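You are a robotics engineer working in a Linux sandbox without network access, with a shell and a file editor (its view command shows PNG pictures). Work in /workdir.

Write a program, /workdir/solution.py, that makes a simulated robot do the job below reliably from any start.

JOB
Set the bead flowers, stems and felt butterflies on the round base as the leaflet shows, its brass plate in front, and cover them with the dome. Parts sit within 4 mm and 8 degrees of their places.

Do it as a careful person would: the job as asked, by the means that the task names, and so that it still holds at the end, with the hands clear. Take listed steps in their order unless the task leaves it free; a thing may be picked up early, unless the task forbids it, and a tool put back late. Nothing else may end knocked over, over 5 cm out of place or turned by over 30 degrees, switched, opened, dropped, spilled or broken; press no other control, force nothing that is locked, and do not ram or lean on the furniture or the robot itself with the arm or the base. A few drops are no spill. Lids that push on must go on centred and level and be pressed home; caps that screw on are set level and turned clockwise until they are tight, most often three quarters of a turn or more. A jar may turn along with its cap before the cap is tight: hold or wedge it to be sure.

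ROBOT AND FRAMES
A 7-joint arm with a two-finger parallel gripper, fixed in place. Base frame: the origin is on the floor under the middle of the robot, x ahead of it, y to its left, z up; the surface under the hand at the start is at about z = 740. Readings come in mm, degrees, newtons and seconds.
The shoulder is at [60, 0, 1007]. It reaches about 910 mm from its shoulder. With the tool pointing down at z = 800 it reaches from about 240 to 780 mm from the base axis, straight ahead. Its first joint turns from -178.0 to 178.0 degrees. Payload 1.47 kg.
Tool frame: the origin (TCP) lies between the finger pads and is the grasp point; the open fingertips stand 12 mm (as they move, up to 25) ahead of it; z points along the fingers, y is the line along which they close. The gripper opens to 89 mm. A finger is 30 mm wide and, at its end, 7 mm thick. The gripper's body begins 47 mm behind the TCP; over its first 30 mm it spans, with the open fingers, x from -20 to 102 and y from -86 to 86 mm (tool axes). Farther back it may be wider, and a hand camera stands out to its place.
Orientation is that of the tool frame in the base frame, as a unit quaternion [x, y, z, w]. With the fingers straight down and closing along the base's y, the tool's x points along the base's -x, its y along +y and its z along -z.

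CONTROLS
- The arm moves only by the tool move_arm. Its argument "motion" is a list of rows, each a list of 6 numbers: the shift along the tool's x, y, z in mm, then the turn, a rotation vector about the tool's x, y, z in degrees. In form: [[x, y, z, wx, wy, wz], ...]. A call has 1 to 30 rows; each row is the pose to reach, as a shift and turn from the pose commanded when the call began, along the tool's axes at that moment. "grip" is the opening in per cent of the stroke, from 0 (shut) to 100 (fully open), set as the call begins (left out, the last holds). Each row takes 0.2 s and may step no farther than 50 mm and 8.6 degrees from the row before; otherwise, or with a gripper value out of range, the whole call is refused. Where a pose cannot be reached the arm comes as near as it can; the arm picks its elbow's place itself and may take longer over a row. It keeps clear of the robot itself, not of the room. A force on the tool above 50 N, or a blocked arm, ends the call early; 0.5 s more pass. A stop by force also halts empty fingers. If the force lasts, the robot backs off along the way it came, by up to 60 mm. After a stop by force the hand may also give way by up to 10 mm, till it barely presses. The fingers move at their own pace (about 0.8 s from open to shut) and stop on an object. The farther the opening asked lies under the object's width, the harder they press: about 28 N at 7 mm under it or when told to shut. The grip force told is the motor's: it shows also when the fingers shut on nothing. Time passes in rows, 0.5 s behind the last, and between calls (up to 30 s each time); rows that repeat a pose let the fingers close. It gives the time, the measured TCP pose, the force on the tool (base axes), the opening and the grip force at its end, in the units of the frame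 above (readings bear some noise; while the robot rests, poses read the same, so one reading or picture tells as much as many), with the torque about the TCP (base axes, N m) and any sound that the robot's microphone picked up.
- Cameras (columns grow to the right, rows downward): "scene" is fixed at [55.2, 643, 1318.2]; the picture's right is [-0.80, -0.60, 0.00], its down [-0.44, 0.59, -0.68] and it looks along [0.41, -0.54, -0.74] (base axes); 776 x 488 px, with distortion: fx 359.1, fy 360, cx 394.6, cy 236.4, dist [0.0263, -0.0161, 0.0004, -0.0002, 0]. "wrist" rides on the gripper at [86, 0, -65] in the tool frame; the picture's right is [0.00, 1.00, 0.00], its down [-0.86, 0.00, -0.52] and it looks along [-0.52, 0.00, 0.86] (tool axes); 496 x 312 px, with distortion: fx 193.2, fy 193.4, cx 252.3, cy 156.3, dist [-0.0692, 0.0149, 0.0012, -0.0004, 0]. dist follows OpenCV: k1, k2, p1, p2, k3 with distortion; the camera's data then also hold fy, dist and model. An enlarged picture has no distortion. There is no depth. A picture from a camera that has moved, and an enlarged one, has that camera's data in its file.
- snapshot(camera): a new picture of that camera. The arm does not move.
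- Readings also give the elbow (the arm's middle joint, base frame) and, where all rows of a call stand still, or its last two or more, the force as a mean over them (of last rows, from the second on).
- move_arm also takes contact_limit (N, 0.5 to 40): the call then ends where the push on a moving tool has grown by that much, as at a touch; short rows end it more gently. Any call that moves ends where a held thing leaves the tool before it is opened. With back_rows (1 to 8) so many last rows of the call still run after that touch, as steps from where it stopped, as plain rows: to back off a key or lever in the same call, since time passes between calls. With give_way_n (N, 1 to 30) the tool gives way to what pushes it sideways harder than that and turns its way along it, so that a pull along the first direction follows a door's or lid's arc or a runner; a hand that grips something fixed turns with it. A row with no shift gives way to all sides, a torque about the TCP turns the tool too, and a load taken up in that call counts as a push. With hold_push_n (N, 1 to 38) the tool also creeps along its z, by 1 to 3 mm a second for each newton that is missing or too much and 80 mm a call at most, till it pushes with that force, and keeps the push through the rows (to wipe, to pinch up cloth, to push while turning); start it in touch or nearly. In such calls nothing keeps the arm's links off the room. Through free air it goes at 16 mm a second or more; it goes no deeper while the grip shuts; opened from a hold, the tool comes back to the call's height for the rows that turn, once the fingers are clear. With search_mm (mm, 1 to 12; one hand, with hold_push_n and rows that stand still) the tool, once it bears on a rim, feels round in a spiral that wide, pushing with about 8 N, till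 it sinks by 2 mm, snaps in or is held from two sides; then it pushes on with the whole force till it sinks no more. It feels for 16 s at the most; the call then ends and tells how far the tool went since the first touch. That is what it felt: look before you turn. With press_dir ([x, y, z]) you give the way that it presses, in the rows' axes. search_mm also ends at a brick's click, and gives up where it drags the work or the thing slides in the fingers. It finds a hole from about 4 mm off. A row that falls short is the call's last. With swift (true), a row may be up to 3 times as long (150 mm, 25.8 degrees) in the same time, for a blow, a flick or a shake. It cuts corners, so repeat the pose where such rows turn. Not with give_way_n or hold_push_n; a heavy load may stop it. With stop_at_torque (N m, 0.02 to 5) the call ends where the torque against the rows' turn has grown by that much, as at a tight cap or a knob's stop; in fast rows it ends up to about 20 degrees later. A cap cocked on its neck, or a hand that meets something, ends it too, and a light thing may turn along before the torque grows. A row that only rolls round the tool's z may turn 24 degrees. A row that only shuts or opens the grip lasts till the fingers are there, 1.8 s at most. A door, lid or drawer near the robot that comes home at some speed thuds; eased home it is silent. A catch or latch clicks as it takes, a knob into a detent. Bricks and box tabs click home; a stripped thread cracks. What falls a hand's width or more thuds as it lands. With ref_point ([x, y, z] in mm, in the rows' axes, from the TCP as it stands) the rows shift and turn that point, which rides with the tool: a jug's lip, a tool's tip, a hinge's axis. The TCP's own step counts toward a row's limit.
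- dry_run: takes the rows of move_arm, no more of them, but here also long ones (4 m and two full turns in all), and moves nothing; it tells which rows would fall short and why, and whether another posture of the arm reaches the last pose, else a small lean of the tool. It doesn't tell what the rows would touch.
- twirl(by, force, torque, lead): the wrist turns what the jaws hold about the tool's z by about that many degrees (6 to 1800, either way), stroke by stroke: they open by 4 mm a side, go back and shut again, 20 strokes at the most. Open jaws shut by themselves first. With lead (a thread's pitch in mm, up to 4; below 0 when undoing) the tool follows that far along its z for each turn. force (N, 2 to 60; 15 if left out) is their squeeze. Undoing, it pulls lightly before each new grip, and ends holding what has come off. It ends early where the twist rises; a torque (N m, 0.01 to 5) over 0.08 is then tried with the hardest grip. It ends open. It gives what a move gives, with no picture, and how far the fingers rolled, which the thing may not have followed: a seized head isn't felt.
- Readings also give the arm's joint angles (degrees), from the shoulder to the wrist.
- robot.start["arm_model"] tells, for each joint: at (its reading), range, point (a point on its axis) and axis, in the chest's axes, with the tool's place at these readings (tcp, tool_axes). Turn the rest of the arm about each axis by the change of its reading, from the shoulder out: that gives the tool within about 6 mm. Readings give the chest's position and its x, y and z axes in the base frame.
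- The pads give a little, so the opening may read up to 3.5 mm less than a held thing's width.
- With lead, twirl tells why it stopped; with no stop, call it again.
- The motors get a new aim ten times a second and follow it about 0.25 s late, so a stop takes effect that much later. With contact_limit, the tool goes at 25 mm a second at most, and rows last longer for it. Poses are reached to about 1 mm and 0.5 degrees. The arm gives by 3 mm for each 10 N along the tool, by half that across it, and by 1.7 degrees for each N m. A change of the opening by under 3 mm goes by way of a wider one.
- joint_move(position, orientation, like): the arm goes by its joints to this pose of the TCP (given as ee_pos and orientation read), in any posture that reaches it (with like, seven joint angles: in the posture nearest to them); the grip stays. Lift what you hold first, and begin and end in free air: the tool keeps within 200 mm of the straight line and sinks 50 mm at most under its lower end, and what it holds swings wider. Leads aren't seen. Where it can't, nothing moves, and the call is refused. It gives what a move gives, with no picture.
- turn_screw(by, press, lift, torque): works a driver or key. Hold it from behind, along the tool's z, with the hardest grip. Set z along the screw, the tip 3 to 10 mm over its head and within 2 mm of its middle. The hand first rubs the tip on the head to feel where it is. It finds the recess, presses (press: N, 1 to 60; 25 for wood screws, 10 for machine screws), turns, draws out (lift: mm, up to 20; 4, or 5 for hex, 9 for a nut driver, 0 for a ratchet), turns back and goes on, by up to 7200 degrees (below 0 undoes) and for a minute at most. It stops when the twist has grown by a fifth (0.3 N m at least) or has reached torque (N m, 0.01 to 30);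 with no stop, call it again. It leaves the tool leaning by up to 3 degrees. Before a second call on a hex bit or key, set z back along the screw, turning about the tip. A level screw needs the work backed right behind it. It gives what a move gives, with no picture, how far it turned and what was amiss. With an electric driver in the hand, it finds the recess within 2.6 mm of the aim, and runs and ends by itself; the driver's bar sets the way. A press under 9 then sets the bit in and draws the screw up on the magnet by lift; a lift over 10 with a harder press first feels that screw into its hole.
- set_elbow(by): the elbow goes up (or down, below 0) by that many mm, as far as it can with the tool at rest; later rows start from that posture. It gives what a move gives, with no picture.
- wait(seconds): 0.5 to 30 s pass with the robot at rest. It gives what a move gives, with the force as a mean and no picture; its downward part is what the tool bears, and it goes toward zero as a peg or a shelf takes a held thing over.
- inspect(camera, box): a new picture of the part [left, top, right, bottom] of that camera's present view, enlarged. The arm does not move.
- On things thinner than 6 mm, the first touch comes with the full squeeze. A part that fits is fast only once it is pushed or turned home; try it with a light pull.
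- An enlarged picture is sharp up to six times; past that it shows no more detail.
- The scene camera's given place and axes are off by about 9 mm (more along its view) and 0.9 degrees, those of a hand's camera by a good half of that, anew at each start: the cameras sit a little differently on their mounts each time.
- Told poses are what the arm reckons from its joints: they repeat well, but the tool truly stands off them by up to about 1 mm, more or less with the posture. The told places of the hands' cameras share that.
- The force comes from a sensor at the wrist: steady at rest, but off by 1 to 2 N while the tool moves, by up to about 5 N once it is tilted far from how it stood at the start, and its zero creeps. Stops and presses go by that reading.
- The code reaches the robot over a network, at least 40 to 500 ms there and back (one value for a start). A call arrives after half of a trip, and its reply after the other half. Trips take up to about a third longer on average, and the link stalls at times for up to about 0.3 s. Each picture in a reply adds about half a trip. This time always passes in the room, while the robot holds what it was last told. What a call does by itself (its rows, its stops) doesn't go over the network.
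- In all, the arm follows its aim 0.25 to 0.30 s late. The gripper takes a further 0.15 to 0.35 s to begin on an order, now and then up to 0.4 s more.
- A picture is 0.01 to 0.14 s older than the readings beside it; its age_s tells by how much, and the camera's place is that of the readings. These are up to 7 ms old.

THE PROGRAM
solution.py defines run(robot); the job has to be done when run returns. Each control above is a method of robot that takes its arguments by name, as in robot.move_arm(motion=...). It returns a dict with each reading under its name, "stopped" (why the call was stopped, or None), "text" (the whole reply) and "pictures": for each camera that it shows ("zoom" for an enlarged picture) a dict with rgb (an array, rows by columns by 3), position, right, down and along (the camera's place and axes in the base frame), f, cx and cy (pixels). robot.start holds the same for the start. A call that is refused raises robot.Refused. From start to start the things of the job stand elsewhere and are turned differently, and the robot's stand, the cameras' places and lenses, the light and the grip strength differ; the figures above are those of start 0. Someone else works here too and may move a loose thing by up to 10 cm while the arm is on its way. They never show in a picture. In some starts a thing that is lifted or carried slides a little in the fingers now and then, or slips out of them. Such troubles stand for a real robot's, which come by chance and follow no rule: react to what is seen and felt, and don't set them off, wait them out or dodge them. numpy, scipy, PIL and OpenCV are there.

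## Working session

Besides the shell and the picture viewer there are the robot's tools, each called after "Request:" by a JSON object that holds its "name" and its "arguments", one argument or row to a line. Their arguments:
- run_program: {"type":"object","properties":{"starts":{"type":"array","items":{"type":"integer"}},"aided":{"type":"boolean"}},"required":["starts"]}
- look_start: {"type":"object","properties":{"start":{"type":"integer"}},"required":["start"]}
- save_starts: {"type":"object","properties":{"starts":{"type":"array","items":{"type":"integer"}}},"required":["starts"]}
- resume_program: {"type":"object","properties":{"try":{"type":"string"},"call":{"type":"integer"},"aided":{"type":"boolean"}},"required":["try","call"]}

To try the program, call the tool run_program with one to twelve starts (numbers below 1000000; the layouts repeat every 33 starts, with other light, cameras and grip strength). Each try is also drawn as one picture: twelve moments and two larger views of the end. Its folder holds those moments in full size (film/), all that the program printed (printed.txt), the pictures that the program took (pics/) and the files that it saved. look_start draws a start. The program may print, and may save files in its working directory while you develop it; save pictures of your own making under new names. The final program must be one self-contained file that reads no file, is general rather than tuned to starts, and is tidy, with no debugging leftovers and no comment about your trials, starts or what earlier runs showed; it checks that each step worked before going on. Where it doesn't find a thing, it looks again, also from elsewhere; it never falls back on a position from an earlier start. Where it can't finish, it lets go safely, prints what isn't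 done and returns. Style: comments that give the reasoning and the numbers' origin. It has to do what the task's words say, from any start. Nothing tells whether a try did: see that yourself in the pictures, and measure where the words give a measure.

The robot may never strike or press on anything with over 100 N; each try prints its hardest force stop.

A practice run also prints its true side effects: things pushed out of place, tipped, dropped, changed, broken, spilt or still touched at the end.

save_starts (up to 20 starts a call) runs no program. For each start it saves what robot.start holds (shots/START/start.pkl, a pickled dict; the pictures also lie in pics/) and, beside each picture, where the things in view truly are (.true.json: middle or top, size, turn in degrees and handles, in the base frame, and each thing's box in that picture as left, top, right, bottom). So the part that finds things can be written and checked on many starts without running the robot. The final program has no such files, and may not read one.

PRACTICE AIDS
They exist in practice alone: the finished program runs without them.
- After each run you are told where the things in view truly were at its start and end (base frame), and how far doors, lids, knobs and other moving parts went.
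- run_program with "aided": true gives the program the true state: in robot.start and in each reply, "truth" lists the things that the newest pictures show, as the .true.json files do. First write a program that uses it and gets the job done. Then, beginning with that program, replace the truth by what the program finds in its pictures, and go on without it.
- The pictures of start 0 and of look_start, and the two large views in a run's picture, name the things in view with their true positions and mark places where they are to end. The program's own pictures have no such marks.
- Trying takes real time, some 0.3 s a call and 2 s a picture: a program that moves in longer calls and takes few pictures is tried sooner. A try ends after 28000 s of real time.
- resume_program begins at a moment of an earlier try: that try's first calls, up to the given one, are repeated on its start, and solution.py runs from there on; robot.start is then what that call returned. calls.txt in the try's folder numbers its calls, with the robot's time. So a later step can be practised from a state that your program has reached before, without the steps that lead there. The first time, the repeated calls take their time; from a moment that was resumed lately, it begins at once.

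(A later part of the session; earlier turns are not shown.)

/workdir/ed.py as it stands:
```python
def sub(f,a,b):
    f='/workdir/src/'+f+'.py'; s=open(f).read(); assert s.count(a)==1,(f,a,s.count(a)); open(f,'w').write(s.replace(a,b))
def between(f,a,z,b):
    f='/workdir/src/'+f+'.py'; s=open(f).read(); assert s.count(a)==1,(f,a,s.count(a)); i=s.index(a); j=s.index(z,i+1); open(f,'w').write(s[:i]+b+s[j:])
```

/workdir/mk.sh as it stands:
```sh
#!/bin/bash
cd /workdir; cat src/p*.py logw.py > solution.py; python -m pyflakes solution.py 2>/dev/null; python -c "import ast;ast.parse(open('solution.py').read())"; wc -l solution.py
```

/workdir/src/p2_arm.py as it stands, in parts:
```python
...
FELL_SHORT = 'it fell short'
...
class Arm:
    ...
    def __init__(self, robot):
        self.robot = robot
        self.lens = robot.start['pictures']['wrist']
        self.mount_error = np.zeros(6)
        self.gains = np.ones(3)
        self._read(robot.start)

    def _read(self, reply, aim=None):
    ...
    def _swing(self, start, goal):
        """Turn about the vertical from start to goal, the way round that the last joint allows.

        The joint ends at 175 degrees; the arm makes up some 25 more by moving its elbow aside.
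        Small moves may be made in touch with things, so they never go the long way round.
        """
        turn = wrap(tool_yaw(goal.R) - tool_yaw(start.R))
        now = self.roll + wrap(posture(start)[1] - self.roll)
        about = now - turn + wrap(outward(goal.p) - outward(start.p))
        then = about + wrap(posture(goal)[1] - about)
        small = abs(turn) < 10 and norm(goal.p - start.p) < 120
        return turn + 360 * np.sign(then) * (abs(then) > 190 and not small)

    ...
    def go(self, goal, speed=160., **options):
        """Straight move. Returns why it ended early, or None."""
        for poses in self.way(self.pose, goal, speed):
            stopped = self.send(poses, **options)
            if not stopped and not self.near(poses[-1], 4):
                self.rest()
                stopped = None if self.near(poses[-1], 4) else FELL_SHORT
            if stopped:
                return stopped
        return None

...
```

```bash
cd /workdir && grep -n -B8 -A8 "fell short" runs/020_start71/trace.txt | cut -c1-170; grep -B6 "left the tool" runs/020_start53/trace.txt | grep -v TEXT | cut -c1-150 | head -50
```

```text
315-  [215] pic
316-beside the orange butterfly 0.79 [-0.05  0.05 -0.22] 1.3
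317-  [216] move 2 t=420.1 p=[253.7, 628.5, 806.0] F=[0.0, 0.0, 0.0] w=77.6 j=[-81, -40, 153, 102, 12, 23, -155] contact_limit=4 
318-  [217] move 1 t=422.4 p=[253.9, 628.7, 806.4] F=[0.2, 0.1, 0.2] w=61.2 j=[-81, -40, 153, 102, 12, 23, -155] grip=0.0 
319-  [218] move 7 t=424.8 p=[254.5, 628.6, 828.6] F=[0.1, 0.1, -0.2] w=61.2 j=[-80, -37, 152, 101, 11, 26, -155] 
320-  [219] move 5 t=427.7 p=[254.0, 628.0, 906.4] F=[-0.1, -0.1, -0.4] w=61.2 j=[-79, -30, 150, 99, 6, 35, -153] 
321-  [220] move 13 t=430.9 p=[411.1, 381.4, 906.0] F=[-0.1, 0.0, -0.1] w=61.2 j=[-124, -2, 171, 134, -2, 22, -176] 
322-  [221] wait 0 t=432.2 p=[411.4, 381.6, 905.5] F=[-0.1, 0.2, -0.1] w=61.2 j=[-124, -2, 171, 134, -2, 22, -176] seconds=0.5 
323:Trouble: a move ended early (it fell short)
324-== recover  after call 221
325-  [222] move 1 t=433.3 p=[411.4, 381.6, 905.6] F=[0.0, 0.2, -0.2] w=61.2 j=[-124, -2, 171, 134, -2, 22, -176] grip=0.0 
326-  [223] move 7 t=435.6 p=[411.1, 381.2, 945.8] F=[-0.1, -0.1, -0.2] w=61.2 j=[-122, 2, 170, 131, -3, 29, -175] 
327-put down the orange butterfly [274. 408. 751.] 0 -7.4
328-  [224] move 7 t=440.3 p=[282.2, 409.5, 945.8] F=[-0.1, 0.1, 0.0] w=61.2 j=[-81, 8, 150, 133, -31, 46, -106] 
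329-  [225] move 7 t=442.6 p=[282.3, 408.7, 817.5] F=[0.2, 0.2, 0.0] w=61.2 j=[-83, -9, 148, 140, -32, 22, -100] 
330-  [226] move 16 t=446.6 p=[281.8, 409.3, 792.3] F=[-0.2, 0.0, 0.5] w=61.2 j=[-83, -14, 147, 140, -32, 17, -99] contact_limit=2 stopped in row 16: the force on the too
331-  [227] move 1 t=448.2 p=[281.9, 409.3, 792.3] F=[-0.3, 0.0, 0.2] w=64.8 j=[-83, -14, 147, 140, -32, 17, -99] grip=72.9 
  [68] pic
beside the yellow flower 0.97 [-0.17 -0.19 -0.4 ] 0.0
  [69] move 1 t=148.7 p=[545.4, 109.5, 792.3] F=[-0.6, 0.0, -0.1] w=30.8 j=[36, 24, -28, 119, 33, 45, 60] grip=0.0 
  [70] move 7 t=150.9 p=[545.6, 109.2, 814.3] F=[0.0, -0.2, -0.8] w=30.8 j=[36, 22, -29, 119, 30, 48, 62] 
  [71] move 5 t=153.0 p=[545.4, 109.6, 910.1] F=[-0.7, 0.1, -0.9] w=30.8 j=[38, 11, -32, 115, 21, 59, 71] 
  [72] move 14 t=156.5 p=[441.2, 474.1, 910.3] F=[-0.2, -0.2, -0.4] w=0.0 j=[56, 35, -12, 77, 18, 75, 55] 
  [73] move 4 t=157.4 p=[441.5, 473.7, 910.5] F=[-0.5, -0.4, -0.1] w=0.0 j=[56, 35, -12, 78, 18, 75, 55] stopped in row 1: the held thing left the too
Trouble: a move ended early (stopped in row 1: the held thing left the tool; the commanded pose is now the measured one)
--
  [158] move 8 t=350.7 p=[453.1, 203.5, 793.2] F=[-0.5, 0.5, -1.0] w=46.8 j=[78, 20, -52, 133, 35, 39, 74] contact_limit=4 
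  [159] pic
beside the pink flower 0.89 [-0.27 -0.08 -0.55] 0.0
  [160] move 1 t=353.2 p=[453.2, 203.6, 793.3] F=[-0.4, 0.2, -0.9] w=30.8 j=[78, 20, -52, 133, 35, 39, 74] grip=0.0 
  [161] move 7 t=355.3 p=[452.6, 203.1, 814.9] F=[-0.2, 0.0, -0.8] w=30.8 j=[80, 16, -55, 133, 29, 40, 78] 
  [162] move 4 t=357.2 p=[453.4, 203.1, 869.3] F=[-0.6, -0.1, -1.1] w=0.0 j=[87, 5, -62, 132, 14, 46, 90] 
  [163] move 11 t=358.1 p=[453.2, 203.4, 869.2] F=[-0.9, 0.7, -0.5] w=0.0 j=[86, 5, -62, 132, 14, 46, 90] stopped in row 1: the held thing left the to
Trouble: a move ended early (stopped in row 1: the held thing left the tool; the commanded pose is now the measured one)
--
  [236] move 10 t=479.3 p=[162.6, 494.6, 827.9] F=[-0.5, 0.1, -1.2] w=29.2 j=[118, 23, -42, 118, 22, 46, -27] contact_limit=4 
  [237] pic
beside the medium stem 0.66 [0.26 0.07 0.19] 0.2
  [238] move 1 t=481.2 p=[162.5, 494.8, 828.3] F=[-0.2, 0.3, -1.1] w=13.6 j=[118, 23, -42, 118, 22, 46, -27] grip=0.0 
  [239] move 7 t=483.3 p=[162.9, 494.8, 850.2] F=[-0.4, 0.4, -1.2] w=13.6 j=[119, 20, -43, 118, 19, 49, -25] 
  [240] move 2 t=484.6 p=[162.1, 495.0, 862.3] F=[-0.6, 0.3, -1.5] w=13.6 j=[119, 19, -43, 117, 17, 50, -24] 
  [241] move 11 t=487.6 p=[396.6, 429.4, 886.2] F=[0.0, -0.1, -0.9] w=0.0 j=[94, 27, -48, 105, 24, 59, -38] stopped in row 11: the held thing left the
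Trouble: a move ended early (stopped in row 11: the held thing left the tool; the commanded pose is now the measured one)
--
  [460] move 2 t=858.3 p=[622.0, 247.5, 944.4] F=[-0.3, 0.5, -0.4] w=44.0 j=[22, 30, 2, 80, -1, 70, 24] grip=49.5 
  [461] move 8 t=860.7 p=[621.6, 247.9, 915.8] F=[-0.5, 0.4, -0.5] w=44.0 j=[22, 31, 2, 84, -1, 66, 24] contact_limit=4 
  [462] pic
beside the dome 0.81 [-0.04 -0.08 -0.1 ] 0.0
  [463] move 1 t=863.0 p=[621.7, 247.9, 916.3] F=[-0.1, 0.2, -0.5] w=27.6 j=[22, 30, 2, 84, -1, 66, 24] grip=0.0 
  [464] move 7 t=865.2 p=[621.6, 248.4, 938.1] F=[0.0, 0.4, -3.3] w=27.6 j=[22, 30, 2, 81, -1, 69, 24] 
  [465] move 7 t=867.9 p=[621.8, 248.1, 1065.3] F=[-0.4, 0.6, -0.4] w=0.0 j=[22, 31, 2, 58, -1, 91, 24] stopped in row 7: the held thing left the tool
Trouble: a move ended early (stopped in row 7: the held thing left the tool; the commanded pose is now the measured one)
```

```bash
cd /workdir && cp -r src src_v4 && python - <<'E'
from ed import *
sub('p2_arm',"        self.gains = np.ones(3)\n","        self.gains = np.ones(3)\n        self.most_roll = 190\n")
sub('p2_arm',"(abs(then) > 190 and not small)","(abs(then) > self.most_roll and not small)")
sub('p2_arm',"""else FELL_SHORT
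""","""else FELL_SHORT
                if stopped and abs(self.roll) > 173:
                    self.most_roll = 180  # the elbow does not make up enough in this posture
""")
sub('p2_arm',"the arm makes up some 25 more","the arm makes up some 20 more")
E
echo "9 3" > drops.txt; ./mk.sh
```

```text
2077 solution.py
```

Request:
{"name": "run_program", "arguments": {
  "starts": [72,73,74,75,76,77,79,80],
  "aided": true
}}

```text
start 72: the program ran to its end; ended at 1209 s after 619 calls; force stops 0; side effects: none; picture: runs/021_start72/film.png
truly, at the start (base frame, mm): round walnut base middle [414.0, 378.0, 765.0], turned -45.0 degrees; red bead flower middle [470.0, 140.0, 765.0], turned 120.0 degrees; yellow bead flower middle [509.0, 78.0, 765.0], turned -45.0 degrees; pink bead flower middle [417.0, 170.0, 765.0], turned -45.0 degrees; short brass stem middle [166.0, 421.0, 776.0], turned -45.0 degrees; orange felt butterfly middle [248.0, 622.0, 781.0], turned -45.0 degrees; medium brass stem middle [127.0, 460.0, 788.0], turned -45.0 degrees; blue felt butterfly middle [216.0, 506.0, 781.0], turned -45.0 degrees; long brass stem middle [205.0, 382.0, 800.0], turned -45.0 degrees; purple felt butterfly middle [329.0, 541.0, 781.0], turned -45.0 degrees; clear display dome middle [587.0, 212.0, 831.0], turned -45.0 degrees; grey bead board middle [378.0, 343.0, 757.0], turned -45.0 degrees; dome display leaflet middle [567.0, 560.0, 873.0], turned -50.0 degrees
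truly, at the end (base frame, mm): round walnut base middle [414.0, 378.0, 765.0], turned -45.0 degrees; red bead flower middle [376.0, 341.0, 780.0], turned 82.0 degrees; yellow bead flower middle [403.0, 439.0, 780.0], turned 179.0 degrees; pink bead flower middle [474.0, 368.0, 780.0], turned -44.0 degrees; short brass stem middle [426.0, 340.0, 790.0], turned -83.0 degrees; orange felt butterfly middle [426.0, 340.0, 822.0], turned -45.0 degrees; medium brass stem middle [375.0, 391.0, 802.0], turned -38.0 degrees; blue felt butterfly middle [216.0, 506.0, 781.0], turned -16.0 degrees; long brass stem middle [429.0, 394.0, 815.0], turned 115.0 degrees; purple felt butterfly middle [329.0, 541.0, 781.0], turned -45.0 degrees; clear display dome middle [587.0, 212.0, 831.0], turned -45.0 degrees; grey bead board middle [378.0, 343.0, 757.0], turned -45.0 degrees; dome display leaflet middle [567.0, 560.0, 873.0], turned -50.0 degrees
Trouble: a move ended early (the held thing left the tool)
Trouble: a move ended early (the held thing left the tool)
Trouble: a move ended early (stopped in row 1: the held thing left the tool; the commanded pose is now the measured one)
Trouble: a move ended early (the held thing left the tool)
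Trouble: a move ended early (the held thing left the tool)
Trouble: a move ended early (the held thing left the tool)
Trouble: a move ended early (the held thing left the tool)
Trouble: a move ended early (stopped in row 14: the held thing left the tool; the commanded pose is now the measured one)
Trouble: a move ended early (the held thing left the tool)
Trouble: a move ended early (it fell short)
Trouble: a move ended early (it fell short)
Trouble: a move ended early (it fell short)
Trouble: a move ended early (it fell short)
Trouble: a move ended early (it fell short)
Trouble: a move ended early (it fell short)
Trouble: a move ended early (it fell short)
Trouble: a move ended early (it fell short)
Trouble: a move ended early (it fell short)
Trouble: a move ended early (it fell short)
Trouble: a move ended early (it fell short)
Trouble: a move ended early (it fell short)
Trouble: a move ended early (it fell short)
Trouble: a move ended early (it fell short)
Not done: the blue butterfly, the purple butterfly, the dome

start 73: the program ran to its end; ended at 1587 s after 782 calls; force stops 0; side effects: none; picture: runs/021_start73/film.png
truly, at the start (base frame, mm): round walnut base middle [520.0, 414.0, 765.0], turned -45.0 degrees; red bead flower middle [569.0, 159.0, 765.0], turned -45.0 degrees; yellow bead flower middle [619.0, 97.0, 765.0], turned 147.0 degrees; pink bead flower middle [512.0, 221.0, 765.0], turned -21.0 degrees; short brass stem middle [272.0, 456.0, 776.0], turned -45.0 degrees; orange felt butterfly middle [354.0, 658.0, 781.0], turned -45.0 degrees; medium brass stem middle [233.0, 495.0, 788.0], turned -45.0 degrees; blue felt butterfly middle [322.0, 541.0, 781.0], turned -45.0 degrees; long brass stem middle [311.0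, 417.0, 800.0], turned -45.0 degrees; purple felt butterfly middle [435.0, 576.0, 781.0], turned -45.0 degrees; clear display dome middle [693.0, 247.0, 831.0], turned -45.0 degrees
truly, at the end (base frame, mm): round walnut base middle [520.0, 414.0, 765.0], turned -45.0 degrees; red bead flower middle [482.0, 376.0, 780.0], turned 20.0 degrees; yellow bead flower middle [509.0, 474.0, 780.0], turned -49.0 degrees; pink bead flower middle [579.0, 403.0, 780.0], turned 29.0 degrees; short brass stem middle [532.0, 376.0, 790.0], turned -48.0 degrees; orange felt butterfly middle [532.0, 375.0, 822.0], turned -45.0 degrees; medium brass stem middle [481.0, 427.0, 802.0], turned -85.0 degrees; blue felt butterfly middle [482.0, 426.0, 846.0], turned -45.0 degrees; long brass stem middle [535.0, 429.0, 815.0], turned 53.0 degrees; purple felt butterfly middle [535.0, 429.0, 871.0], turned -45.0 degrees; clear display dome middle [519.0, 414.0, 853.0], turned -30.0 degrees; grey bead board middle [484.0, 378.0, 757.0], turned -45.0 degrees; dome display leaflet middle [670.0, 587.0, 873.0], turned -48.0 degrees
Trouble: a move ended early (the held thing left the tool)
Trouble: a move ended early (the held thing left the tool)
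Trouble: a move ended early (the held thing left the tool)
Trouble: a move ended early (the held thing left the tool)
Trouble: a move ended early (the held thing left the tool)
Trouble: a move ended early (the held thing left the tool)
Trouble: a move ended early (the held thing left the tool)
Trouble: a move ended early (the held thing left the tool)
Trouble: a move ended early (the held thing left the tool)
Done: all parts are set and covered.

start 74: the program ran to its end; ended at 2691 s after 702 calls; force stops 0; side effects: dome flower red on the floor; picture: runs/021_start74/film.png
truly, at the start (base frame, mm): round walnut base middle [387.0, 437.0, 765.0], turned -146.0 degrees; red bead flower middle [463.0, 195.0, 765.0], turned -45.0 degrees; yellow bead flower middle [509.0, 149.0, 765.0], turned -45.0 degrees; pink bead flower middle [417.0, 240.0, 765.0], turned -45.0 degrees; short brass stem middle [166.0, 491.0, 776.0], turned -45.0 degrees; orange felt butterfly middle [247.0, 693.0, 781.0], turned -45.0 degrees; medium brass stem middle [127.0, 530.0, 788.0], turned -45.0 degrees; blue felt butterfly middle [216.0, 576.0, 781.0], turned -45.0 degrees; long brass stem middle [205.0, 453.0, 800.0], turned -45.0 degrees; purple felt butterfly middle [329.0, 612.0, 781.0], turned -45.0 degrees; clear display dome middle [587.0, 283.0, 831.0], turned -45.0 degrees; grey bead board middle [378.0, 414.0, 757.0], turned -45.0 degrees
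truly, at the end (base frame, mm): round walnut base middle [387.0, 437.0, 765.0], turned -146.0 degrees; red bead flower middle [73.0, 410.0, 11.0], turned -37.0 degrees; yellow bead flower middle [509.0, 149.0, 765.0], turned -45.0 degrees; pink bead flower middle [417.0, 240.0, 765.0], turned -45.0 degrees; short brass stem middle [166.0, 491.0, 776.0], turned -45.0 degrees; orange felt butterfly middle [247.0, 693.0, 781.0], turned -45.0 degrees; medium brass stem middle [127.0, 530.0, 788.0], turned -45.0 degrees; blue felt butterfly middle [216.0, 576.0, 781.0], turned -45.0 degrees; long brass stem middle [205.0, 453.0, 800.0], turned -45.0 degrees; purple felt butterfly middle [329.0, 612.0, 781.0], turned -45.0 degrees; clear display dome middle [587.0, 283.0, 831.0], turned -45.0 degrees; grey bead board middle [378.0, 414.0, 757.0], turned -45.0 degrees; dome display leaflet middle [545.0, 646.0, 873.0], turned -43.0 degrees
rly (it fell short)
Trouble in getting clear: a move ended early (it fell short)
Trouble in getting clear: a move ended early (it fell short)
Trouble in getting clear: a move ended early (it fell short)
Trouble: a move ended early (it fell short)
Trouble in getting clear: a move ended early (it fell short)
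Trouble in getting clear: a move ended early (it fell short)
Trouble in getting clear: a move ended early (it fell short)
Trouble: a move ended early (it fell short)
Trouble in getting clear: a move ended early (it fell short)
Trouble in getting clear: a move ended early (it fell short)
Trouble in getting clear: a move ended early (it fell short)
Trouble: a move ended early (it fell short)
Trouble in getting clear: a move ended early (it fell short)
Trouble in getting clear: a move ended early (it fell short)
Trouble in getting clear: a move ended early (it fell short)
Trouble: a move ended early (it fell short)
Trouble in getting clear: a move ended early (it fell short)
Trouble in getting clear: a move ended early (it fell short)
Trouble in getting clear: a move ended early (it fell short)
Trouble: a move ended early (it fell short)
Trouble in getting clear: a move ended early (it fell short)
Trouble in getting clear: a move ended early (it fell short)
Trouble in getting clear: a move ended early (it fell short)
Trouble: a move ended early (it fell short)
Trouble in getting clear: a move ended early (it fell short)
Trouble in getting clear: a move ended early (it fell short)
Trouble in getting clear: a move ended early (it fell short)
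Trouble: a move ended early (it fell short)
Trouble in getting clear: a move ended early (it fell short)
Trouble in getting clear: a move ended early (it fell short)
Trouble in getting clear: a move ended early (it fell short)
Trouble: a move ended early (it fell short)
Trouble in getting clear: a move ended early (it fell short)
Trouble in getting clear: a move ended early (it fell short)
Trouble in getting clear: a move ended early (it fell short)
Trouble: a move ended early (it fell short)
Trouble in getting clear: a move ended early (it fell short)
Trouble in getting clear: a move ended early (it fell short)
Trouble in getting clear: a move ended early (it fell short)
Trouble: a move ended early (it fell short)
Not done: the red flower, the yellow flower, the pink flower, the short stem, the medium stem, the long stem, the orange butterfly, the blue butterfly, the purple butterfly, the dome, the base's plate in front

start 75: the program ran to its end; ended at 1625 s after 755 calls; force stops 0; side effects: none; picture: runs/021_start75/film.png
truly, at the start (base frame, mm): round walnut base middle [414.0, 520.0, 765.0], turned -45.0 degrees; red bead flower middle [463.0, 265.0, 765.0], turned -45.0 degrees; yellow bead flower middle [509.0, 219.0, 765.0], turned -45.0 degrees; pink bead flower middle [417.0, 311.0, 765.0], turned -45.0 degrees; short brass stem middle [170.0, 540.0, 776.0], turned -5.0 degrees; orange felt butterfly middle [247.0, 764.0, 781.0], turned -45.0 degrees; medium brass stem middle [127.0, 601.0, 788.0], turned -45.0 degrees; blue felt butterfly middle [216.0, 647.0, 781.0], turned -45.0 degrees; long brass stem middle [205.0, 523.0, 800.0], turned -45.0 degrees; purple felt butterfly middle [329.0, 682.0, 781.0], turned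 -45.0 degrees; clear display dome middle [572.0, 364.0, 831.0], turned -51.0 degrees
truly, at the end (base frame, mm): round walnut base middle [414.0, 520.0, 765.0], turned -45.0 degrees; red bead flower middle [376.0, 482.0, 780.0], turned -14.0 degrees; yellow bead flower middle [403.0, 580.0, 780.0], turned -43.0 degrees; pink bead flower middle [473.0, 509.0, 780.0], turned -28.0 degrees; short brass stem middle [426.0, 481.0, 790.0], turned 14.0 degrees; orange felt butterfly middle [316.0, 784.0, 762.0], turned 7.0 degrees; medium brass stem middle [375.0, 533.0, 802.0], turned -34.0 degrees; blue felt butterfly middle [376.0, 533.0, 846.0], turned -45.0 degrees; long brass stem middle [429.0, 536.0, 815.0], turned -79.0 degrees; purple felt butterfly middle [430.0, 536.0, 871.0], turned -45.0 degrees; clear display dome middle [572.0, 364.0, 831.0], turned -51.0 degrees; grey bead board middle [378.0, 484.0, 757.0], turned -45.0 degrees; dome display leaflet middle [579.0, 684.0, 873.0], turned -50.0 degrees
Trouble: a move ended early (the held thing left the tool)
Trouble: a move ended early (the held thing left the tool)
Trouble: a move ended early (the held thing left the tool)
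Trouble: a move ended early (the held thing left the tool)
Trouble: a move ended early (the held thing left the tool)
Trouble: a move ended early (the held thing left the tool)
Trouble: a move ended early (the held thing left the tool)
Trouble: the hand has no room to take the orange butterfly
Trouble: the hand has no room to take the orange butterfly
Trouble: the hand has no room to take the orange butterfly
Trouble: the hand has no room to take the orange butterfly
Trouble: the hand has no room to take the orange butterfly
Trouble: the hand has no room to take the orange butterfly
Trouble: a move ended early (the held thing left the tool)
Trouble: a move ended early (the held thing left the tool)
Not done: the orange butterfly, the dome

start 76: the program ran to its end; ended at 1714 s after 885 calls; force stops 0; side effects: dome flower pink on the floor; picture: runs/021_start76/film.png
truly, at the start (base frame, mm): round walnut base middle [378.0, 414.0, 765.0], turned -45.0 degrees; red bead flower middle [428.0, 159.0, 765.0], turned -45.0 degrees; yellow bead flower middle [474.0, 113.0, 765.0], turned -45.0 degrees; pink bead flower middle [364.0, 214.0, 765.0], turned -162.0 degrees; short brass stem middle [117.0, 443.0, 776.0], turned -139.0 degrees; orange felt butterfly middle [212.0, 658.0, 781.0], turned -45.0 degrees; medium brass stem middle [92.0, 495.0, 788.0], turned -45.0 degrees; blue felt butterfly middle [180.0, 541.0, 781.0], turned -45.0 degrees; long brass stem middle [170.0, 417.0, 800.0], turned -45.0 degrees; purple felt butterfly middle [293.0, 576.0, 781.0], turned -45.0 degrees; clear display dome middle [551.0, 248.0, 831.0], turned -45.0 degrees
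truly, at the end (base frame, mm): round walnut base middle [378.0, 414.0, 765.0], turned -45.0 degrees; red bead flower middle [341.0, 376.0, 780.0], turned 61.0 degrees; yellow bead flower middle [367.0, 474.0, 780.0], turned 46.0 degrees; short brass stem middle [208.0, 392.0, 756.0], turned 162.0 degrees; orange felt butterfly middle [212.0, 658.0, 781.0], turned -45.0 degrees; medium brass stem middle [92.0, 495.0, 788.0], turned -45.0 degrees; blue felt butterfly middle [180.0, 541.0, 781.0], turned -45.0 degrees; long brass stem middle [170.0, 417.0, 800.0], turned -45.0 degrees; purple felt butterfly middle [293.0, 576.0, 781.0], turned -45.0 degrees; clear display dome middle [552.0, 248.0, 831.0], turned -45.0 degrees; grey bead board middle [343.0, 378.0, 757.0], turned -45.0 degrees; dome display leaflet middle [589.0, 515.0, 873.0], turned -46.0 degrees
move: it found no way there; nothing moved
Trouble in getting clear: the arm refused a move: it found no way there; nothing moved
Trouble in getting clear: the arm refused a move: it found no way there; nothing moved
Trouble: a move ended early (it fell short)
Trouble in getting clear: the arm refused a move: it found no way there; nothing moved
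Trouble in getting clear: the arm refused a move: it found no way there; nothing moved
Trouble in getting clear: the arm refused a move: it found no way there; nothing moved
Trouble: a move ended early (it fell short)
Trouble in getting clear: the arm refused a move: it found no way there; nothing moved
Trouble in getting clear: the arm refused a move: it found no way there; nothing moved
Trouble in getting clear: the arm refused a move: it found no way there; nothing moved
Trouble: a move ended early (it fell short)
Trouble in getting clear: the arm refused a move: it found no way there; nothing moved
Trouble in getting clear: the arm refused a move: it found no way there; nothing moved
Trouble in getting clear: the arm refused a move: it found no way there; nothing moved
Trouble: a move ended early (it fell short)
Trouble in getting clear: the arm refused a move: it found no way there; nothing moved
Trouble in getting clear: the arm refused a move: it found no way there; nothing moved
Trouble in getting clear: the arm refused a move: it found no way there; nothing moved
Trouble: a move ended early (it fell short)
Trouble in getting clear: the arm refused a move: it found no way there; nothing moved
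Trouble in getting clear: the arm refused a move: it found no way there; nothing moved
Trouble in getting clear: the arm refused a move: it found no way there; nothing moved
Trouble: a move ended early (it fell short)
Trouble in getting clear: the arm refused a move: it found no way there; nothing moved
Trouble in getting clear: the arm refused a move: it found no way there; nothing moved
Trouble in getting clear: the arm refused a move: it found no way there; nothing moved
Trouble: a move ended early (it fell short)
Trouble in getting clear: the arm refused a move: it found no way there; nothing moved
Trouble in getting clear: the arm refused a move: it found no way there; nothing moved
Trouble in getting clear: the arm refused a move: it found no way there; nothing moved
Not done: the pink flower, the short stem, the medium stem, the long stem, the orange butterfly, the blue butterfly, the purple butterfly, the dome

start 77: the program ran to its end; ended at 2094 s after 862 calls; force stops 0; side effects: dome flower yellow on the floor; picture: runs/021_start77/film.png
truly, at the start (base frame, mm): round walnut base middle [484.0, 520.0, 765.0], turned -45.0 degrees; red bead flower middle [534.0, 265.0, 765.0], turned -45.0 degrees; yellow bead flower middle [567.0, 209.0, 765.0], turned -148.0 degrees; pink bead flower middle [488.0, 311.0, 765.0], turned -45.0 degrees; short brass stem middle [237.0, 562.0, 776.0], turned -45.0 degrees; orange felt butterfly middle [318.0, 764.0, 781.0], turned -45.0 degrees; medium brass stem middle [198.0, 601.0, 788.0], turned -45.0 degrees; blue felt butterfly middle [286.0, 647.0, 781.0], turned -45.0 degrees; long brass stem middle [276.0, 523.0, 800.0], turned -45.0 degrees; purple felt butterfly middle [399.0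, 682.0, 781.0], turned -45.0 degrees; clear display dome middle [658.0, 354.0, 831.0], turned -45.0 degrees; grey bead board middle [449.0, 484.0, 757.0], turned -45.0 degrees
truly, at the end (base frame, mm): round walnut base middle [484.0, 520.0, 765.0], turned -45.0 degrees; red bead flower middle [447.0, 482.0, 780.0], turned -12.0 degrees; pink bead flower middle [544.0, 509.0, 780.0], turned -16.0 degrees; short brass stem middle [497.0, 482.0, 790.0], turned 41.0 degrees; orange felt butterfly middle [497.0, 482.0, 822.0], turned -45.0 degrees; medium brass stem middle [446.0, 533.0, 802.0], turned -86.0 degrees; blue felt butterfly middle [446.0, 533.0, 846.0], turned -45.0 degrees; long brass stem middle [499.0, 535.0, 815.0], turned -88.0 degrees; purple felt butterfly middle [500.0, 535.0, 871.0], turned -45.0 degrees; clear display dome middle [658.0, 354.0, 831.0], turned -45.0 degrees; grey bead board middle [449.0, 484.0, 757.0], turned -45.0 degrees; dome display leaflet middle [680.0, 648.0, 873.0], turned -44.0 degrees
Trouble: a move ended early (the held thing left the tool)
Trouble: a move ended early (the held thing left the tool)
Trouble: a move ended early (stopped in row 9: the held thing left the tool; the commanded pose is now the measured one)
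Trouble: the yellow flower is not between the fingers
Trouble: a move ended early (the held thing left the tool)
Trouble: the pin of the yellow flower does not point down
Trouble in getting clear: a move ended early (stopped in row 9: the held thing left the tool; the commanded pose is now the measured one)
Trouble: the fingers shut to 23.9 mm on the yellow flower, which is 30.8 mm wide
Trouble: the yellow flower is nowhere to be seen
Trouble: a move ended early (the held thing left the tool)
Trouble: a move ended early (the held thing left the tool)
Trouble: a move ended early (the held thing left the tool)
Trouble: a move ended early (the held thing left the tool)
Trouble: a move ended early (the held thing left the tool)
Trouble: a move ended early (stopped in row 22: the held thing left the tool; the commanded pose is now the measured one)
Trouble: a move ended early (stopped in row 1: the held thing left the tool; the commanded pose is now the measured one)
Trouble: a move ended early (the held thing left the tool)
Not done: the yellow flower, the dome

start 79: the program ran to its end; ended at 1152 s after 599 calls; force stops 0; side effects: none; picture: runs/021_start79/film.png
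truly, at the start (base frame, mm): round walnut base middle [484.0, 449.0, 765.0], turned -45.0 degrees; red bead flower middle [534.0, 195.0, 765.0], turned -45.0 degrees; yellow bead flower middle [580.0, 149.0, 765.0], turned -45.0 degrees; pink bead flower middle [498.0, 250.0, 765.0], turned -7.0 degrees; short brass stem middle [237.0, 491.0, 776.0], turned -45.0 degrees; orange felt butterfly middle [318.0, 693.0, 781.0], turned -45.0 degrees; medium brass stem middle [198.0, 530.0, 788.0], turned -45.0 degrees; blue felt butterfly middle [286.0, 576.0, 781.0], turned -45.0 degrees; long brass stem middle [276.0, 453.0, 800.0], turned -45.0 degrees; purple felt butterfly middle [400.0, 612.0, 781.0], turned -45.0 degrees; clear display dome middle [658.0, 283.0, 831.0], turned -45.0 degrees; grey bead board middle [449.0, 414.0, 757.0], turned -45.0 degrees
truly, at the end (base frame, mm): round walnut base middle [484.0, 449.0, 765.0], turned -45.0 degrees; red bead flower middle [447.0, 411.0, 780.0], turned -17.0 degrees; yellow bead flower middle [474.0, 509.0, 780.0], turned 0.0 degrees; pink bead flower middle [545.0, 438.0, 780.0], turned 30.0 degrees; orange felt butterfly middle [498.0, 411.0, 822.0], turned -45.0 degrees; blue felt butterfly middle [447.0, 461.0, 846.0], turned -45.0 degrees; long brass stem middle [500.0, 465.0, 815.0], turned -86.0 degrees; purple felt butterfly middle [432.0, 668.0, 762.0], turned 0.0 degrees; clear display dome middle [658.0, 283.0, 831.0], turned -45.0 degrees; grey bead board middle [449.0, 414.0, 757.0], turned -45.0 degrees; dome display leaflet middle [689.0, 573.0, 873.0], turned -44.0 degrees
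Trouble: a move ended early (the held thing left the tool)
Trouble: a move ended early (the held thing left the tool)
Trouble: a move ended early (the held thing left the tool)
Trouble: a move ended early (the held thing left the tool)
Trouble: a move ended early (the held thing left the tool)
Trouble: a move ended early (the held thing left the tool)
Trouble: a move ended early (the held thing left the tool)
Trouble: a move ended early (the held thing left the tool)
Trouble: a move ended early (the held thing left the tool)
Trouble: the hand has no room to take the purple butterfly
Trouble: the hand has no room to take the purple butterfly
Trouble: the hand has no room to take the purple butterfly
Trouble: the hand has no room to take the purple butterfly
Trouble: the hand has no room to take the purple butterfly
Trouble: the hand has no room to take the purple butterfly
Not done: the purple butterfly, the dome

start 80: the program ran to its end; ended at 1334 s after 672 calls; force stops 0; side effects: none; picture: runs/021_start80/film.png
truly, at the start (base frame, mm): round walnut base middle [393.0, 375.0, 765.0], turned 137.0 degrees; red bead flower middle [498.0, 159.0, 765.0], turned -45.0 degrees; yellow bead flower middle [561.0, 103.0, 765.0], turned 85.0 degrees; pink bead flower middle [453.0, 205.0, 765.0], turned -45.0 degrees; short brass stem middle [205.0, 471.0, 776.0], turned 43.0 degrees; orange felt butterfly middle [283.0, 658.0, 781.0], turned -45.0 degrees; medium brass stem middle [163.0, 495.0, 788.0], turned -45.0 degrees; blue felt butterfly middle [251.0, 541.0, 781.0], turned -45.0 degrees; long brass stem middle [240.0, 417.0, 800.0], turned -45.0 degrees; purple felt butterfly middle [364.0, 576.0, 781.0], turned -45.0 degrees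; clear display dome middle [622.0, 248.0, 831.0], turned -45.0 degrees
truly, at the end (base frame, mm): round walnut base middle [398.0, 381.0, 765.0], turned -45.0 degrees; red bead flower middle [360.0, 343.0, 780.0], turned 121.0 degrees; yellow bead flower middle [387.0, 442.0, 780.0], turned -45.0 degrees; pink bead flower middle [458.0, 370.0, 780.0], turned 115.0 degrees; short brass stem middle [411.0, 343.0, 790.0], turned -129.0 degrees; orange felt butterfly middle [311.0, 722.0, 762.0], turned 24.0 degrees; medium brass stem middle [360.0, 394.0, 802.0], turned -107.0 degrees; blue felt butterfly middle [359.0, 394.0, 846.0], turned -45.0 degrees; long brass stem middle [414.0, 397.0, 815.0], turned -102.0 degrees; purple felt butterfly middle [415.0, 397.0, 871.0], turned -45.0 degrees; clear display dome middle [622.0, 248.0, 831.0], turned -45.0 degrees; grey bead board middle [414.0, 378.0, 757.0], turned -45.0 degrees; dome display leaflet middle [625.0, 563.0, 873.0], turned -48.0 degrees
Trouble: a move ended early (the held thing left the tool)
Trouble: a move ended early (the held thing left the tool)
Trouble: a move ended early (the held thing left the tool)
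Trouble: a move ended early (the held thing left the tool)
Trouble: the fingers shut to 0.0 mm on the short stem, which is 5.8 mm wide
Trouble: the hand has no room to take the short stem
Trouble: a move ended early (the held thing left the tool)
Trouble: a move ended early (the held thing left the tool)
Trouble: the fingers met something beside the short stem
Trouble: the fingers met something beside the short stem
Trouble: a move ended early (the held thing left the tool)
Trouble: the hand has no room to take the orange butterfly
Trouble: the hand has no room to take the orange butterfly
Trouble: the hand has no room to take the orange butterfly
Trouble: the hand has no room to take the orange butterfly
Trouble: the hand has no room to take the orange butterfly
Trouble: the hand has no room to take the orange butterfly
Trouble: a move ended early (the held thing left the tool)
Trouble: a move ended early (the held thing left the tool)
Not done: the orange butterfly, the dome
```

```bash
cd /workdir && for s in 72 74 76; do echo "=== $s"; grep -m1 -B16 -A10 "fell short" runs/021_start$s/trace.txt | grep -v "pic$" | cut -c1-150; done
```

```text
=== 72
  [552] move 1 t=1106.1 p=[432.4, 345.4, 846.0] F=[-0.2, 0.6, -0.4] w=64.7 j=[145, -37, -103, 132, -70, 34, -133] grip=72.7 
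  [553] move 1 t=1107.5 p=[432.4, 345.4, 846.0] F=[-0.2, 0.6, -0.4] w=71.6 j=[145, -37, -103, 132, -70, 34, -133] grip=80.1 
  [554] move 6 t=1109.4 p=[432.8, 345.6, 871.1] F=[-0.2, 0.4, -0.5] w=71.6 j=[141, -36, -96, 132, -66, 37, -136] 
  [555] move 2 t=1111.0 p=[432.4, 345.4, 898.1] F=[-0.3, 0.5, -0.4] w=71.6 j=[137, -36, -90, 131, -62, 40, -139] 
  [556] move 14 t=1114.6 p=[451.0, 332.8, 897.8] F=[-0.2, 0.4, -0.1] w=77.5 j=[158, -33, -107, 111, -36, 63, -100] grip=87.3 
  [557] move 2 t=1115.7 p=[450.8, 333.9, 886.4] F=[-0.2, 0.4, 0.0] w=77.5 j=[158, -34, -109, 112, -37, 62, -99] 
  [559] move 13 t=1119.5 p=[426.8, 315.1, 885.7] F=[-0.2, 0.3, -0.1] w=77.5 j=[158, -19, -113, 121, -22, 54, -33] grip=87.3 
examine the orange butterfly [0.84 0.83] [426.  340.3 803.4] 0.3 -45.4
base 0.85 0.89 [-0.5  0.1  0. ] 0.6
check the orange butterfly 0.3 [-0.3  0.2 -1.1] [-0.2  0.2 -0.2]
== set_part the blue butterfly after call 561
  [562] move 11 t=1123.4 p=[255.9, 455.1, 886.7] F=[-0.1, 0.5, -0.3] w=77.5 j=[175, -51, -92, 115, -54, 73, 2] grip=87.3 
  [563] wait 0 t=1124.6 p=[255.9, 455.1, 886.7] F=[-0.3, 0.4, -0.3] w=77.5 j=[175, -51, -93, 115, -54, 72, 1] seconds=0.5 
Trouble: a move ended early (it fell short)
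== recover  after call 563
  [564] move 1 t=1126.0 p=[255.8, 455.1, 886.7] F=[-0.2, 0.4, -0.3] w=83.5 j=[175, -51, -93, 115, -54, 72, 1] grip=94.0 
  [565] move 7 t=1128.1 p=[256.2, 454.9, 927.1] F=[-0.3, 0.4, -0.3] w=83.5 j=[174, -48, -88, 112, -50, 77, 0] 
== set_part the blue butterfly after call 565
  [566] move 6 t=1130.1 p=[249.9, 459.4, 913.8] F=[-0.3, 0.3, -0.2] w=77.5 j=[175, -49, -90, 113, -51, 75, 5] grip=87.3 
  [567] wait 0 t=1131.3 p=[250.0, 459.4, 913.9] F=[-0.2, 0.4, -0.3] w=77.5 j=[175, -49, -90, 113, -51, 75, 5] seconds=0.5 
Trouble: a move ended early (it fell short)
== recover  after call 567
  [568] move 1 t=1132.7 p=[250.0, 459.4, 913.9] F=[-0.3, 0.3, -0.3] w=83.5 j=[175, -49, -90, 113, -51, 75, 5] grip=94.0 
  [569] move 7 t=1134.8 p=[249.6, 459.4, 954.1] F=[-0.3, 0.4, -0.4] w=83.5 j=[174, -47, -86, 110, -48, 79, 4] 
=== 74
  [79] move 22 t=201.2 p=[330.9, 303.1, 820.8] F=[-0.2, 0.5, -0.1] w=46.4 j=[41, 3, 7, 141, 0, 37, -117] grip=52.7 
examine the red flower [0.84 0.97] [330.4 311.6 751. ] 56.1 -81.1
plan the red flower 4.5
grip the red flower 30.8 yaw -172 lean -36 own 20 [ 0.  -0.  19.9]
  [81] move 16 t=207.2 p=[314.9, 305.0, 816.2] F=[0.2, 0.2, 1.3] w=46.4 j=[41, -3, 9, 153, 36, 18, -70] grip=52.7 
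  [82] move 16 t=211.2 p=[300.1, 306.8, 810.8] F=[1.2, 0.1, 0.0] w=46.4 j=[65, 18, 19, 144, 98, -41, -31] grip=52.7 
  [83] move 9 t=213.9 p=[300.7, 307.1, 779.6] F=[1.4, 0.1, 0.4] w=46.4 j=[66, 24, 17, 146, 89, -41, -20] contact_limit=4 
beside the red flower 0.91 [ 0.39 -0.1   0.12] 54.2
  [85] move 2 t=215.5 p=[301.1, 306.8, 779.9] F=[1.2, 0.0, 0.3] w=46.4 j=[65, 23, 17, 145, 90, -39, -23] contact_limit=4 
  [86] move 1 t=217.2 p=[301.0, 307.0, 779.9] F=[1.2, 0.0, 0.2] w=29.9 j=[65, 23, 17, 145, 90, -39, -23] grip=0.0 
  [87] move 7 t=219.4 p=[300.8, 307.0, 802.2] F=[1.2, 0.0, 0.2] w=29.9 j=[64, 19, 19, 144, 97, -39, -31] 
  [88] move 2 t=221.0 p=[300.7, 307.0, 825.9] F=[1.2, -0.2, -0.2] w=29.9 j=[62, 15, 20, 142, 105, -39, -41] 
  [89] move 22 t=225.2 p=[343.3, 449.8, 844.5] F=[-0.3, 0.5, -1.3] w=29.9 j=[44, 75, 65, 40, 119, -95, -176] 
  [90] wait 0 t=226.5 p=[343.9, 449.4, 845.0] F=[-0.7, 0.5, -0.8] w=29.9 j=[43, 75, 65, 41, 119, -95, -176] seconds=0.5 
Trouble: a move ended early (it fell short)
== recover  after call 90
  [91] move 1 t=227.5 p=[343.9, 449.4, 845.0] F=[-0.6, 0.3, -1.0] w=29.9 j=[43, 75, 65, 41, 119, -95, -176] grip=0.0 
  [92] move 7 t=229.1 p=[342.6, 447.5, 860.6] F=[-0.2, 0.3, -0.8] w=29.9 j=[42, 72, 65, 43, 120, -95, -174] 
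  [93] wait 0 t=230.3 p=[342.6, 447.5, 860.5] F=[-0.1, 0.2, -0.8] w=29.9 j=[42, 73, 65, 43, 120, -95, -174] seconds=0.5 
Trouble in getting clear: the arm refused a move: it found no way there; nothing moved
== recover  after call 93
  [94] move 1 t=231.5 p=[342.6, 447.5, 860.5] F=[-0.2, 0.2, -0.6] w=29.9 j=[42, 73, 65, 43, 120, -95, -174] grip=0.0 
  [95] move 7 t=233.2 p=[341.8, 445.8, 876.0] F=[-0.1, 0.2, -1.2] w=29.9 j=[42, 70, 64, 43, 123, -95, -175] 
  [96] wait 0 t=234.4 p=[341.9, 445.8, 875.9] F=[-0.3, 0.2, -1.2] w=29.9 j=[42, 70, 64, 43, 123, -95, -175] seconds=0.5 
Trouble in getting clear: the arm refused a move: it found no way there; nothing moved
=== 76
  [597] move 2 t=1365.2 p=[189.5, 375.1, 869.4] F=[-0.4, -0.2, 0.4] w=28.9 j=[110, -7, -38, 141, -7, 45, -14] 
  [598] move 16 t=1369.0 p=[232.3, 397.9, 868.2] F=[-0.4, 0.0, 0.7] w=28.9 j=[103, 16, -46, 119, 26, 69, 28] grip=33.1 
examine the short stem [0.89 0.89] [199.5 417.4 753.1] 82.5 -17.2
plan the short stem inf
grip the short stem 13.4 yaw 73 lean 6 own -77 [-6.  0. 20.]
  [600] move 22 t=1375.6 p=[187.0, 378.2, 802.3] F=[-0.1, -0.3, 0.5] w=28.9 j=[110, 2, -38, 149, 4, 24, 175] grip=33.1 
  [601] move 7 t=1377.7 p=[187.6, 378.0, 777.6] F=[0.0, -0.3, 0.6] w=28.9 j=[108, 8, -35, 149, 13, 20, 168] contact_limit=4 
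beside the short stem 0.77 [-0.09 -0.11 -0.16] 82.5
  [603] move 1 t=1379.5 p=[187.6, 377.9, 777.7] F=[-0.1, -0.2, 0.6] w=14.0 j=[108, 7, -35, 149, 13, 20, 168] grip=0.0 
  [604] move 7 t=1381.5 p=[187.7, 377.8, 799.7] F=[-0.2, -0.3, 0.2] w=14.0 j=[109, 2, -37, 149, 5, 24, 174] 
put down the short stem [240. 342. 755.] 87 2.0
  [605] move 5 t=1390.3 p=[187.7, 378.6, 860.0] F=[-0.1, 0.1, 0.3] w=14.0 j=[175, 28, -104, 144, 42, 45, 147] 
  [606] wait 0 t=1391.5 p=[187.9, 378.7, 859.6] F=[-0.4, -0.1, 0.2] w=14.0 j=[175, 28, -104, 144, 42, 45, 147] seconds=0.5 
Trouble: a move ended early (it fell short)
== recover  after call 606
  [607] move 1 t=1392.3 p=[187.8, 378.7, 859.7] F=[-0.3, -0.2, 0.2] w=14.0 j=[175, 28, -104, 144, 42, 45, 147] grip=0.0 
  [608] move 7 t=1393.4 p=[187.8, 378.2, 860.9] F=[-0.2, -0.2, 0.4] w=14.0 j=[175, 29, -104, 143, 42, 46, 147] 
  [609] wait 0 t=1394.5 p=[187.8, 378.2, 860.8] F=[-0.3, -0.2, 0.4] w=14.0 j=[175, 28, -104, 143, 42, 46, 147] seconds=0.5 
Trouble in getting clear: the arm refused a move: it found no way there; nothing moved
== recover  after call 609
  [610] move 1 t=1395.5 p=[187.8, 378.2, 860.8] F=[-0.2, 0.0, 0.4] w=14.0 j=[175, 28, -104, 143, 42, 46, 147] grip=0.0 
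  [611] move 7 t=1396.6 p=[187.8, 378.2, 860.8] F=[-0.1, -0.2, 0.2] w=14.0 j=[175, 28, -104, 143, 42, 46, 147] 
  [612] wait 0 t=1397.8 p=[187.8, 378.2, 860.8] F=[-0.2, -0.1, 0.5] w=14.0 j=[175, 28, -104, 143, 42, 46, 147] seconds=0.5 
Trouble in getting clear: the arm refused a move: it found no way there; nothing moved
```

```bash
cd /workdir && ls && wc -l src/*.py && cat mk.sh
```

```text
arm.pkl
bad1.pkl
bad2.pkl
cal.pkl
cal0.py
core0.py
drops.txt
dv.py
e1.py
e2.py
e3.py
ed.py
exp1.py
gains.pkl
lib0.py
logw.py
m.png
m2.png
m3.png
m_36.png
m_46.png
meas.py
mk.sh
mont.py
o1.txt
o2.txt
pics
resume.txt
runs
shots
solution.py
src
src_v1
src_v2
src_v3
src_v4
start0
t1.py
t10.py
t11.py
t12.py
t13.py
t14.py
t15.py
t16.py
t17.py
t18.py
t19.py
t2.py
t20.py
t21.py
t22.py
t23.py
t24.py
t25.py
t26.py
t27.py
t3.py
t30.py
t31.py
t32.py
t33.py
t34.py
t35.py
t4.py
t5.py
t6.py
t7.py
t8.py
t9.py
tab.py
tf.py
tg.py
th.py
tour.py
tr.sh
ts.sh
vf.py
   185 src/p1_base.py
   168 src/p2_arm.py
   108 src/p3a_base.py
   228 src/p3b_shapes.py
   167 src/p3c_search.py
   137 src/p3d_room.py
    78 src/p4a_grips.py
   896 src/p4b_job.py
  1967 total
#!/bin/bash
cd /workdir; cat src/p*.py logw.py > solution.py; python -m pyflakes solution.py 2>/dev/null; python -c "import ast;ast.parse(open('solution.py').read())"; wc -l solution.py
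```

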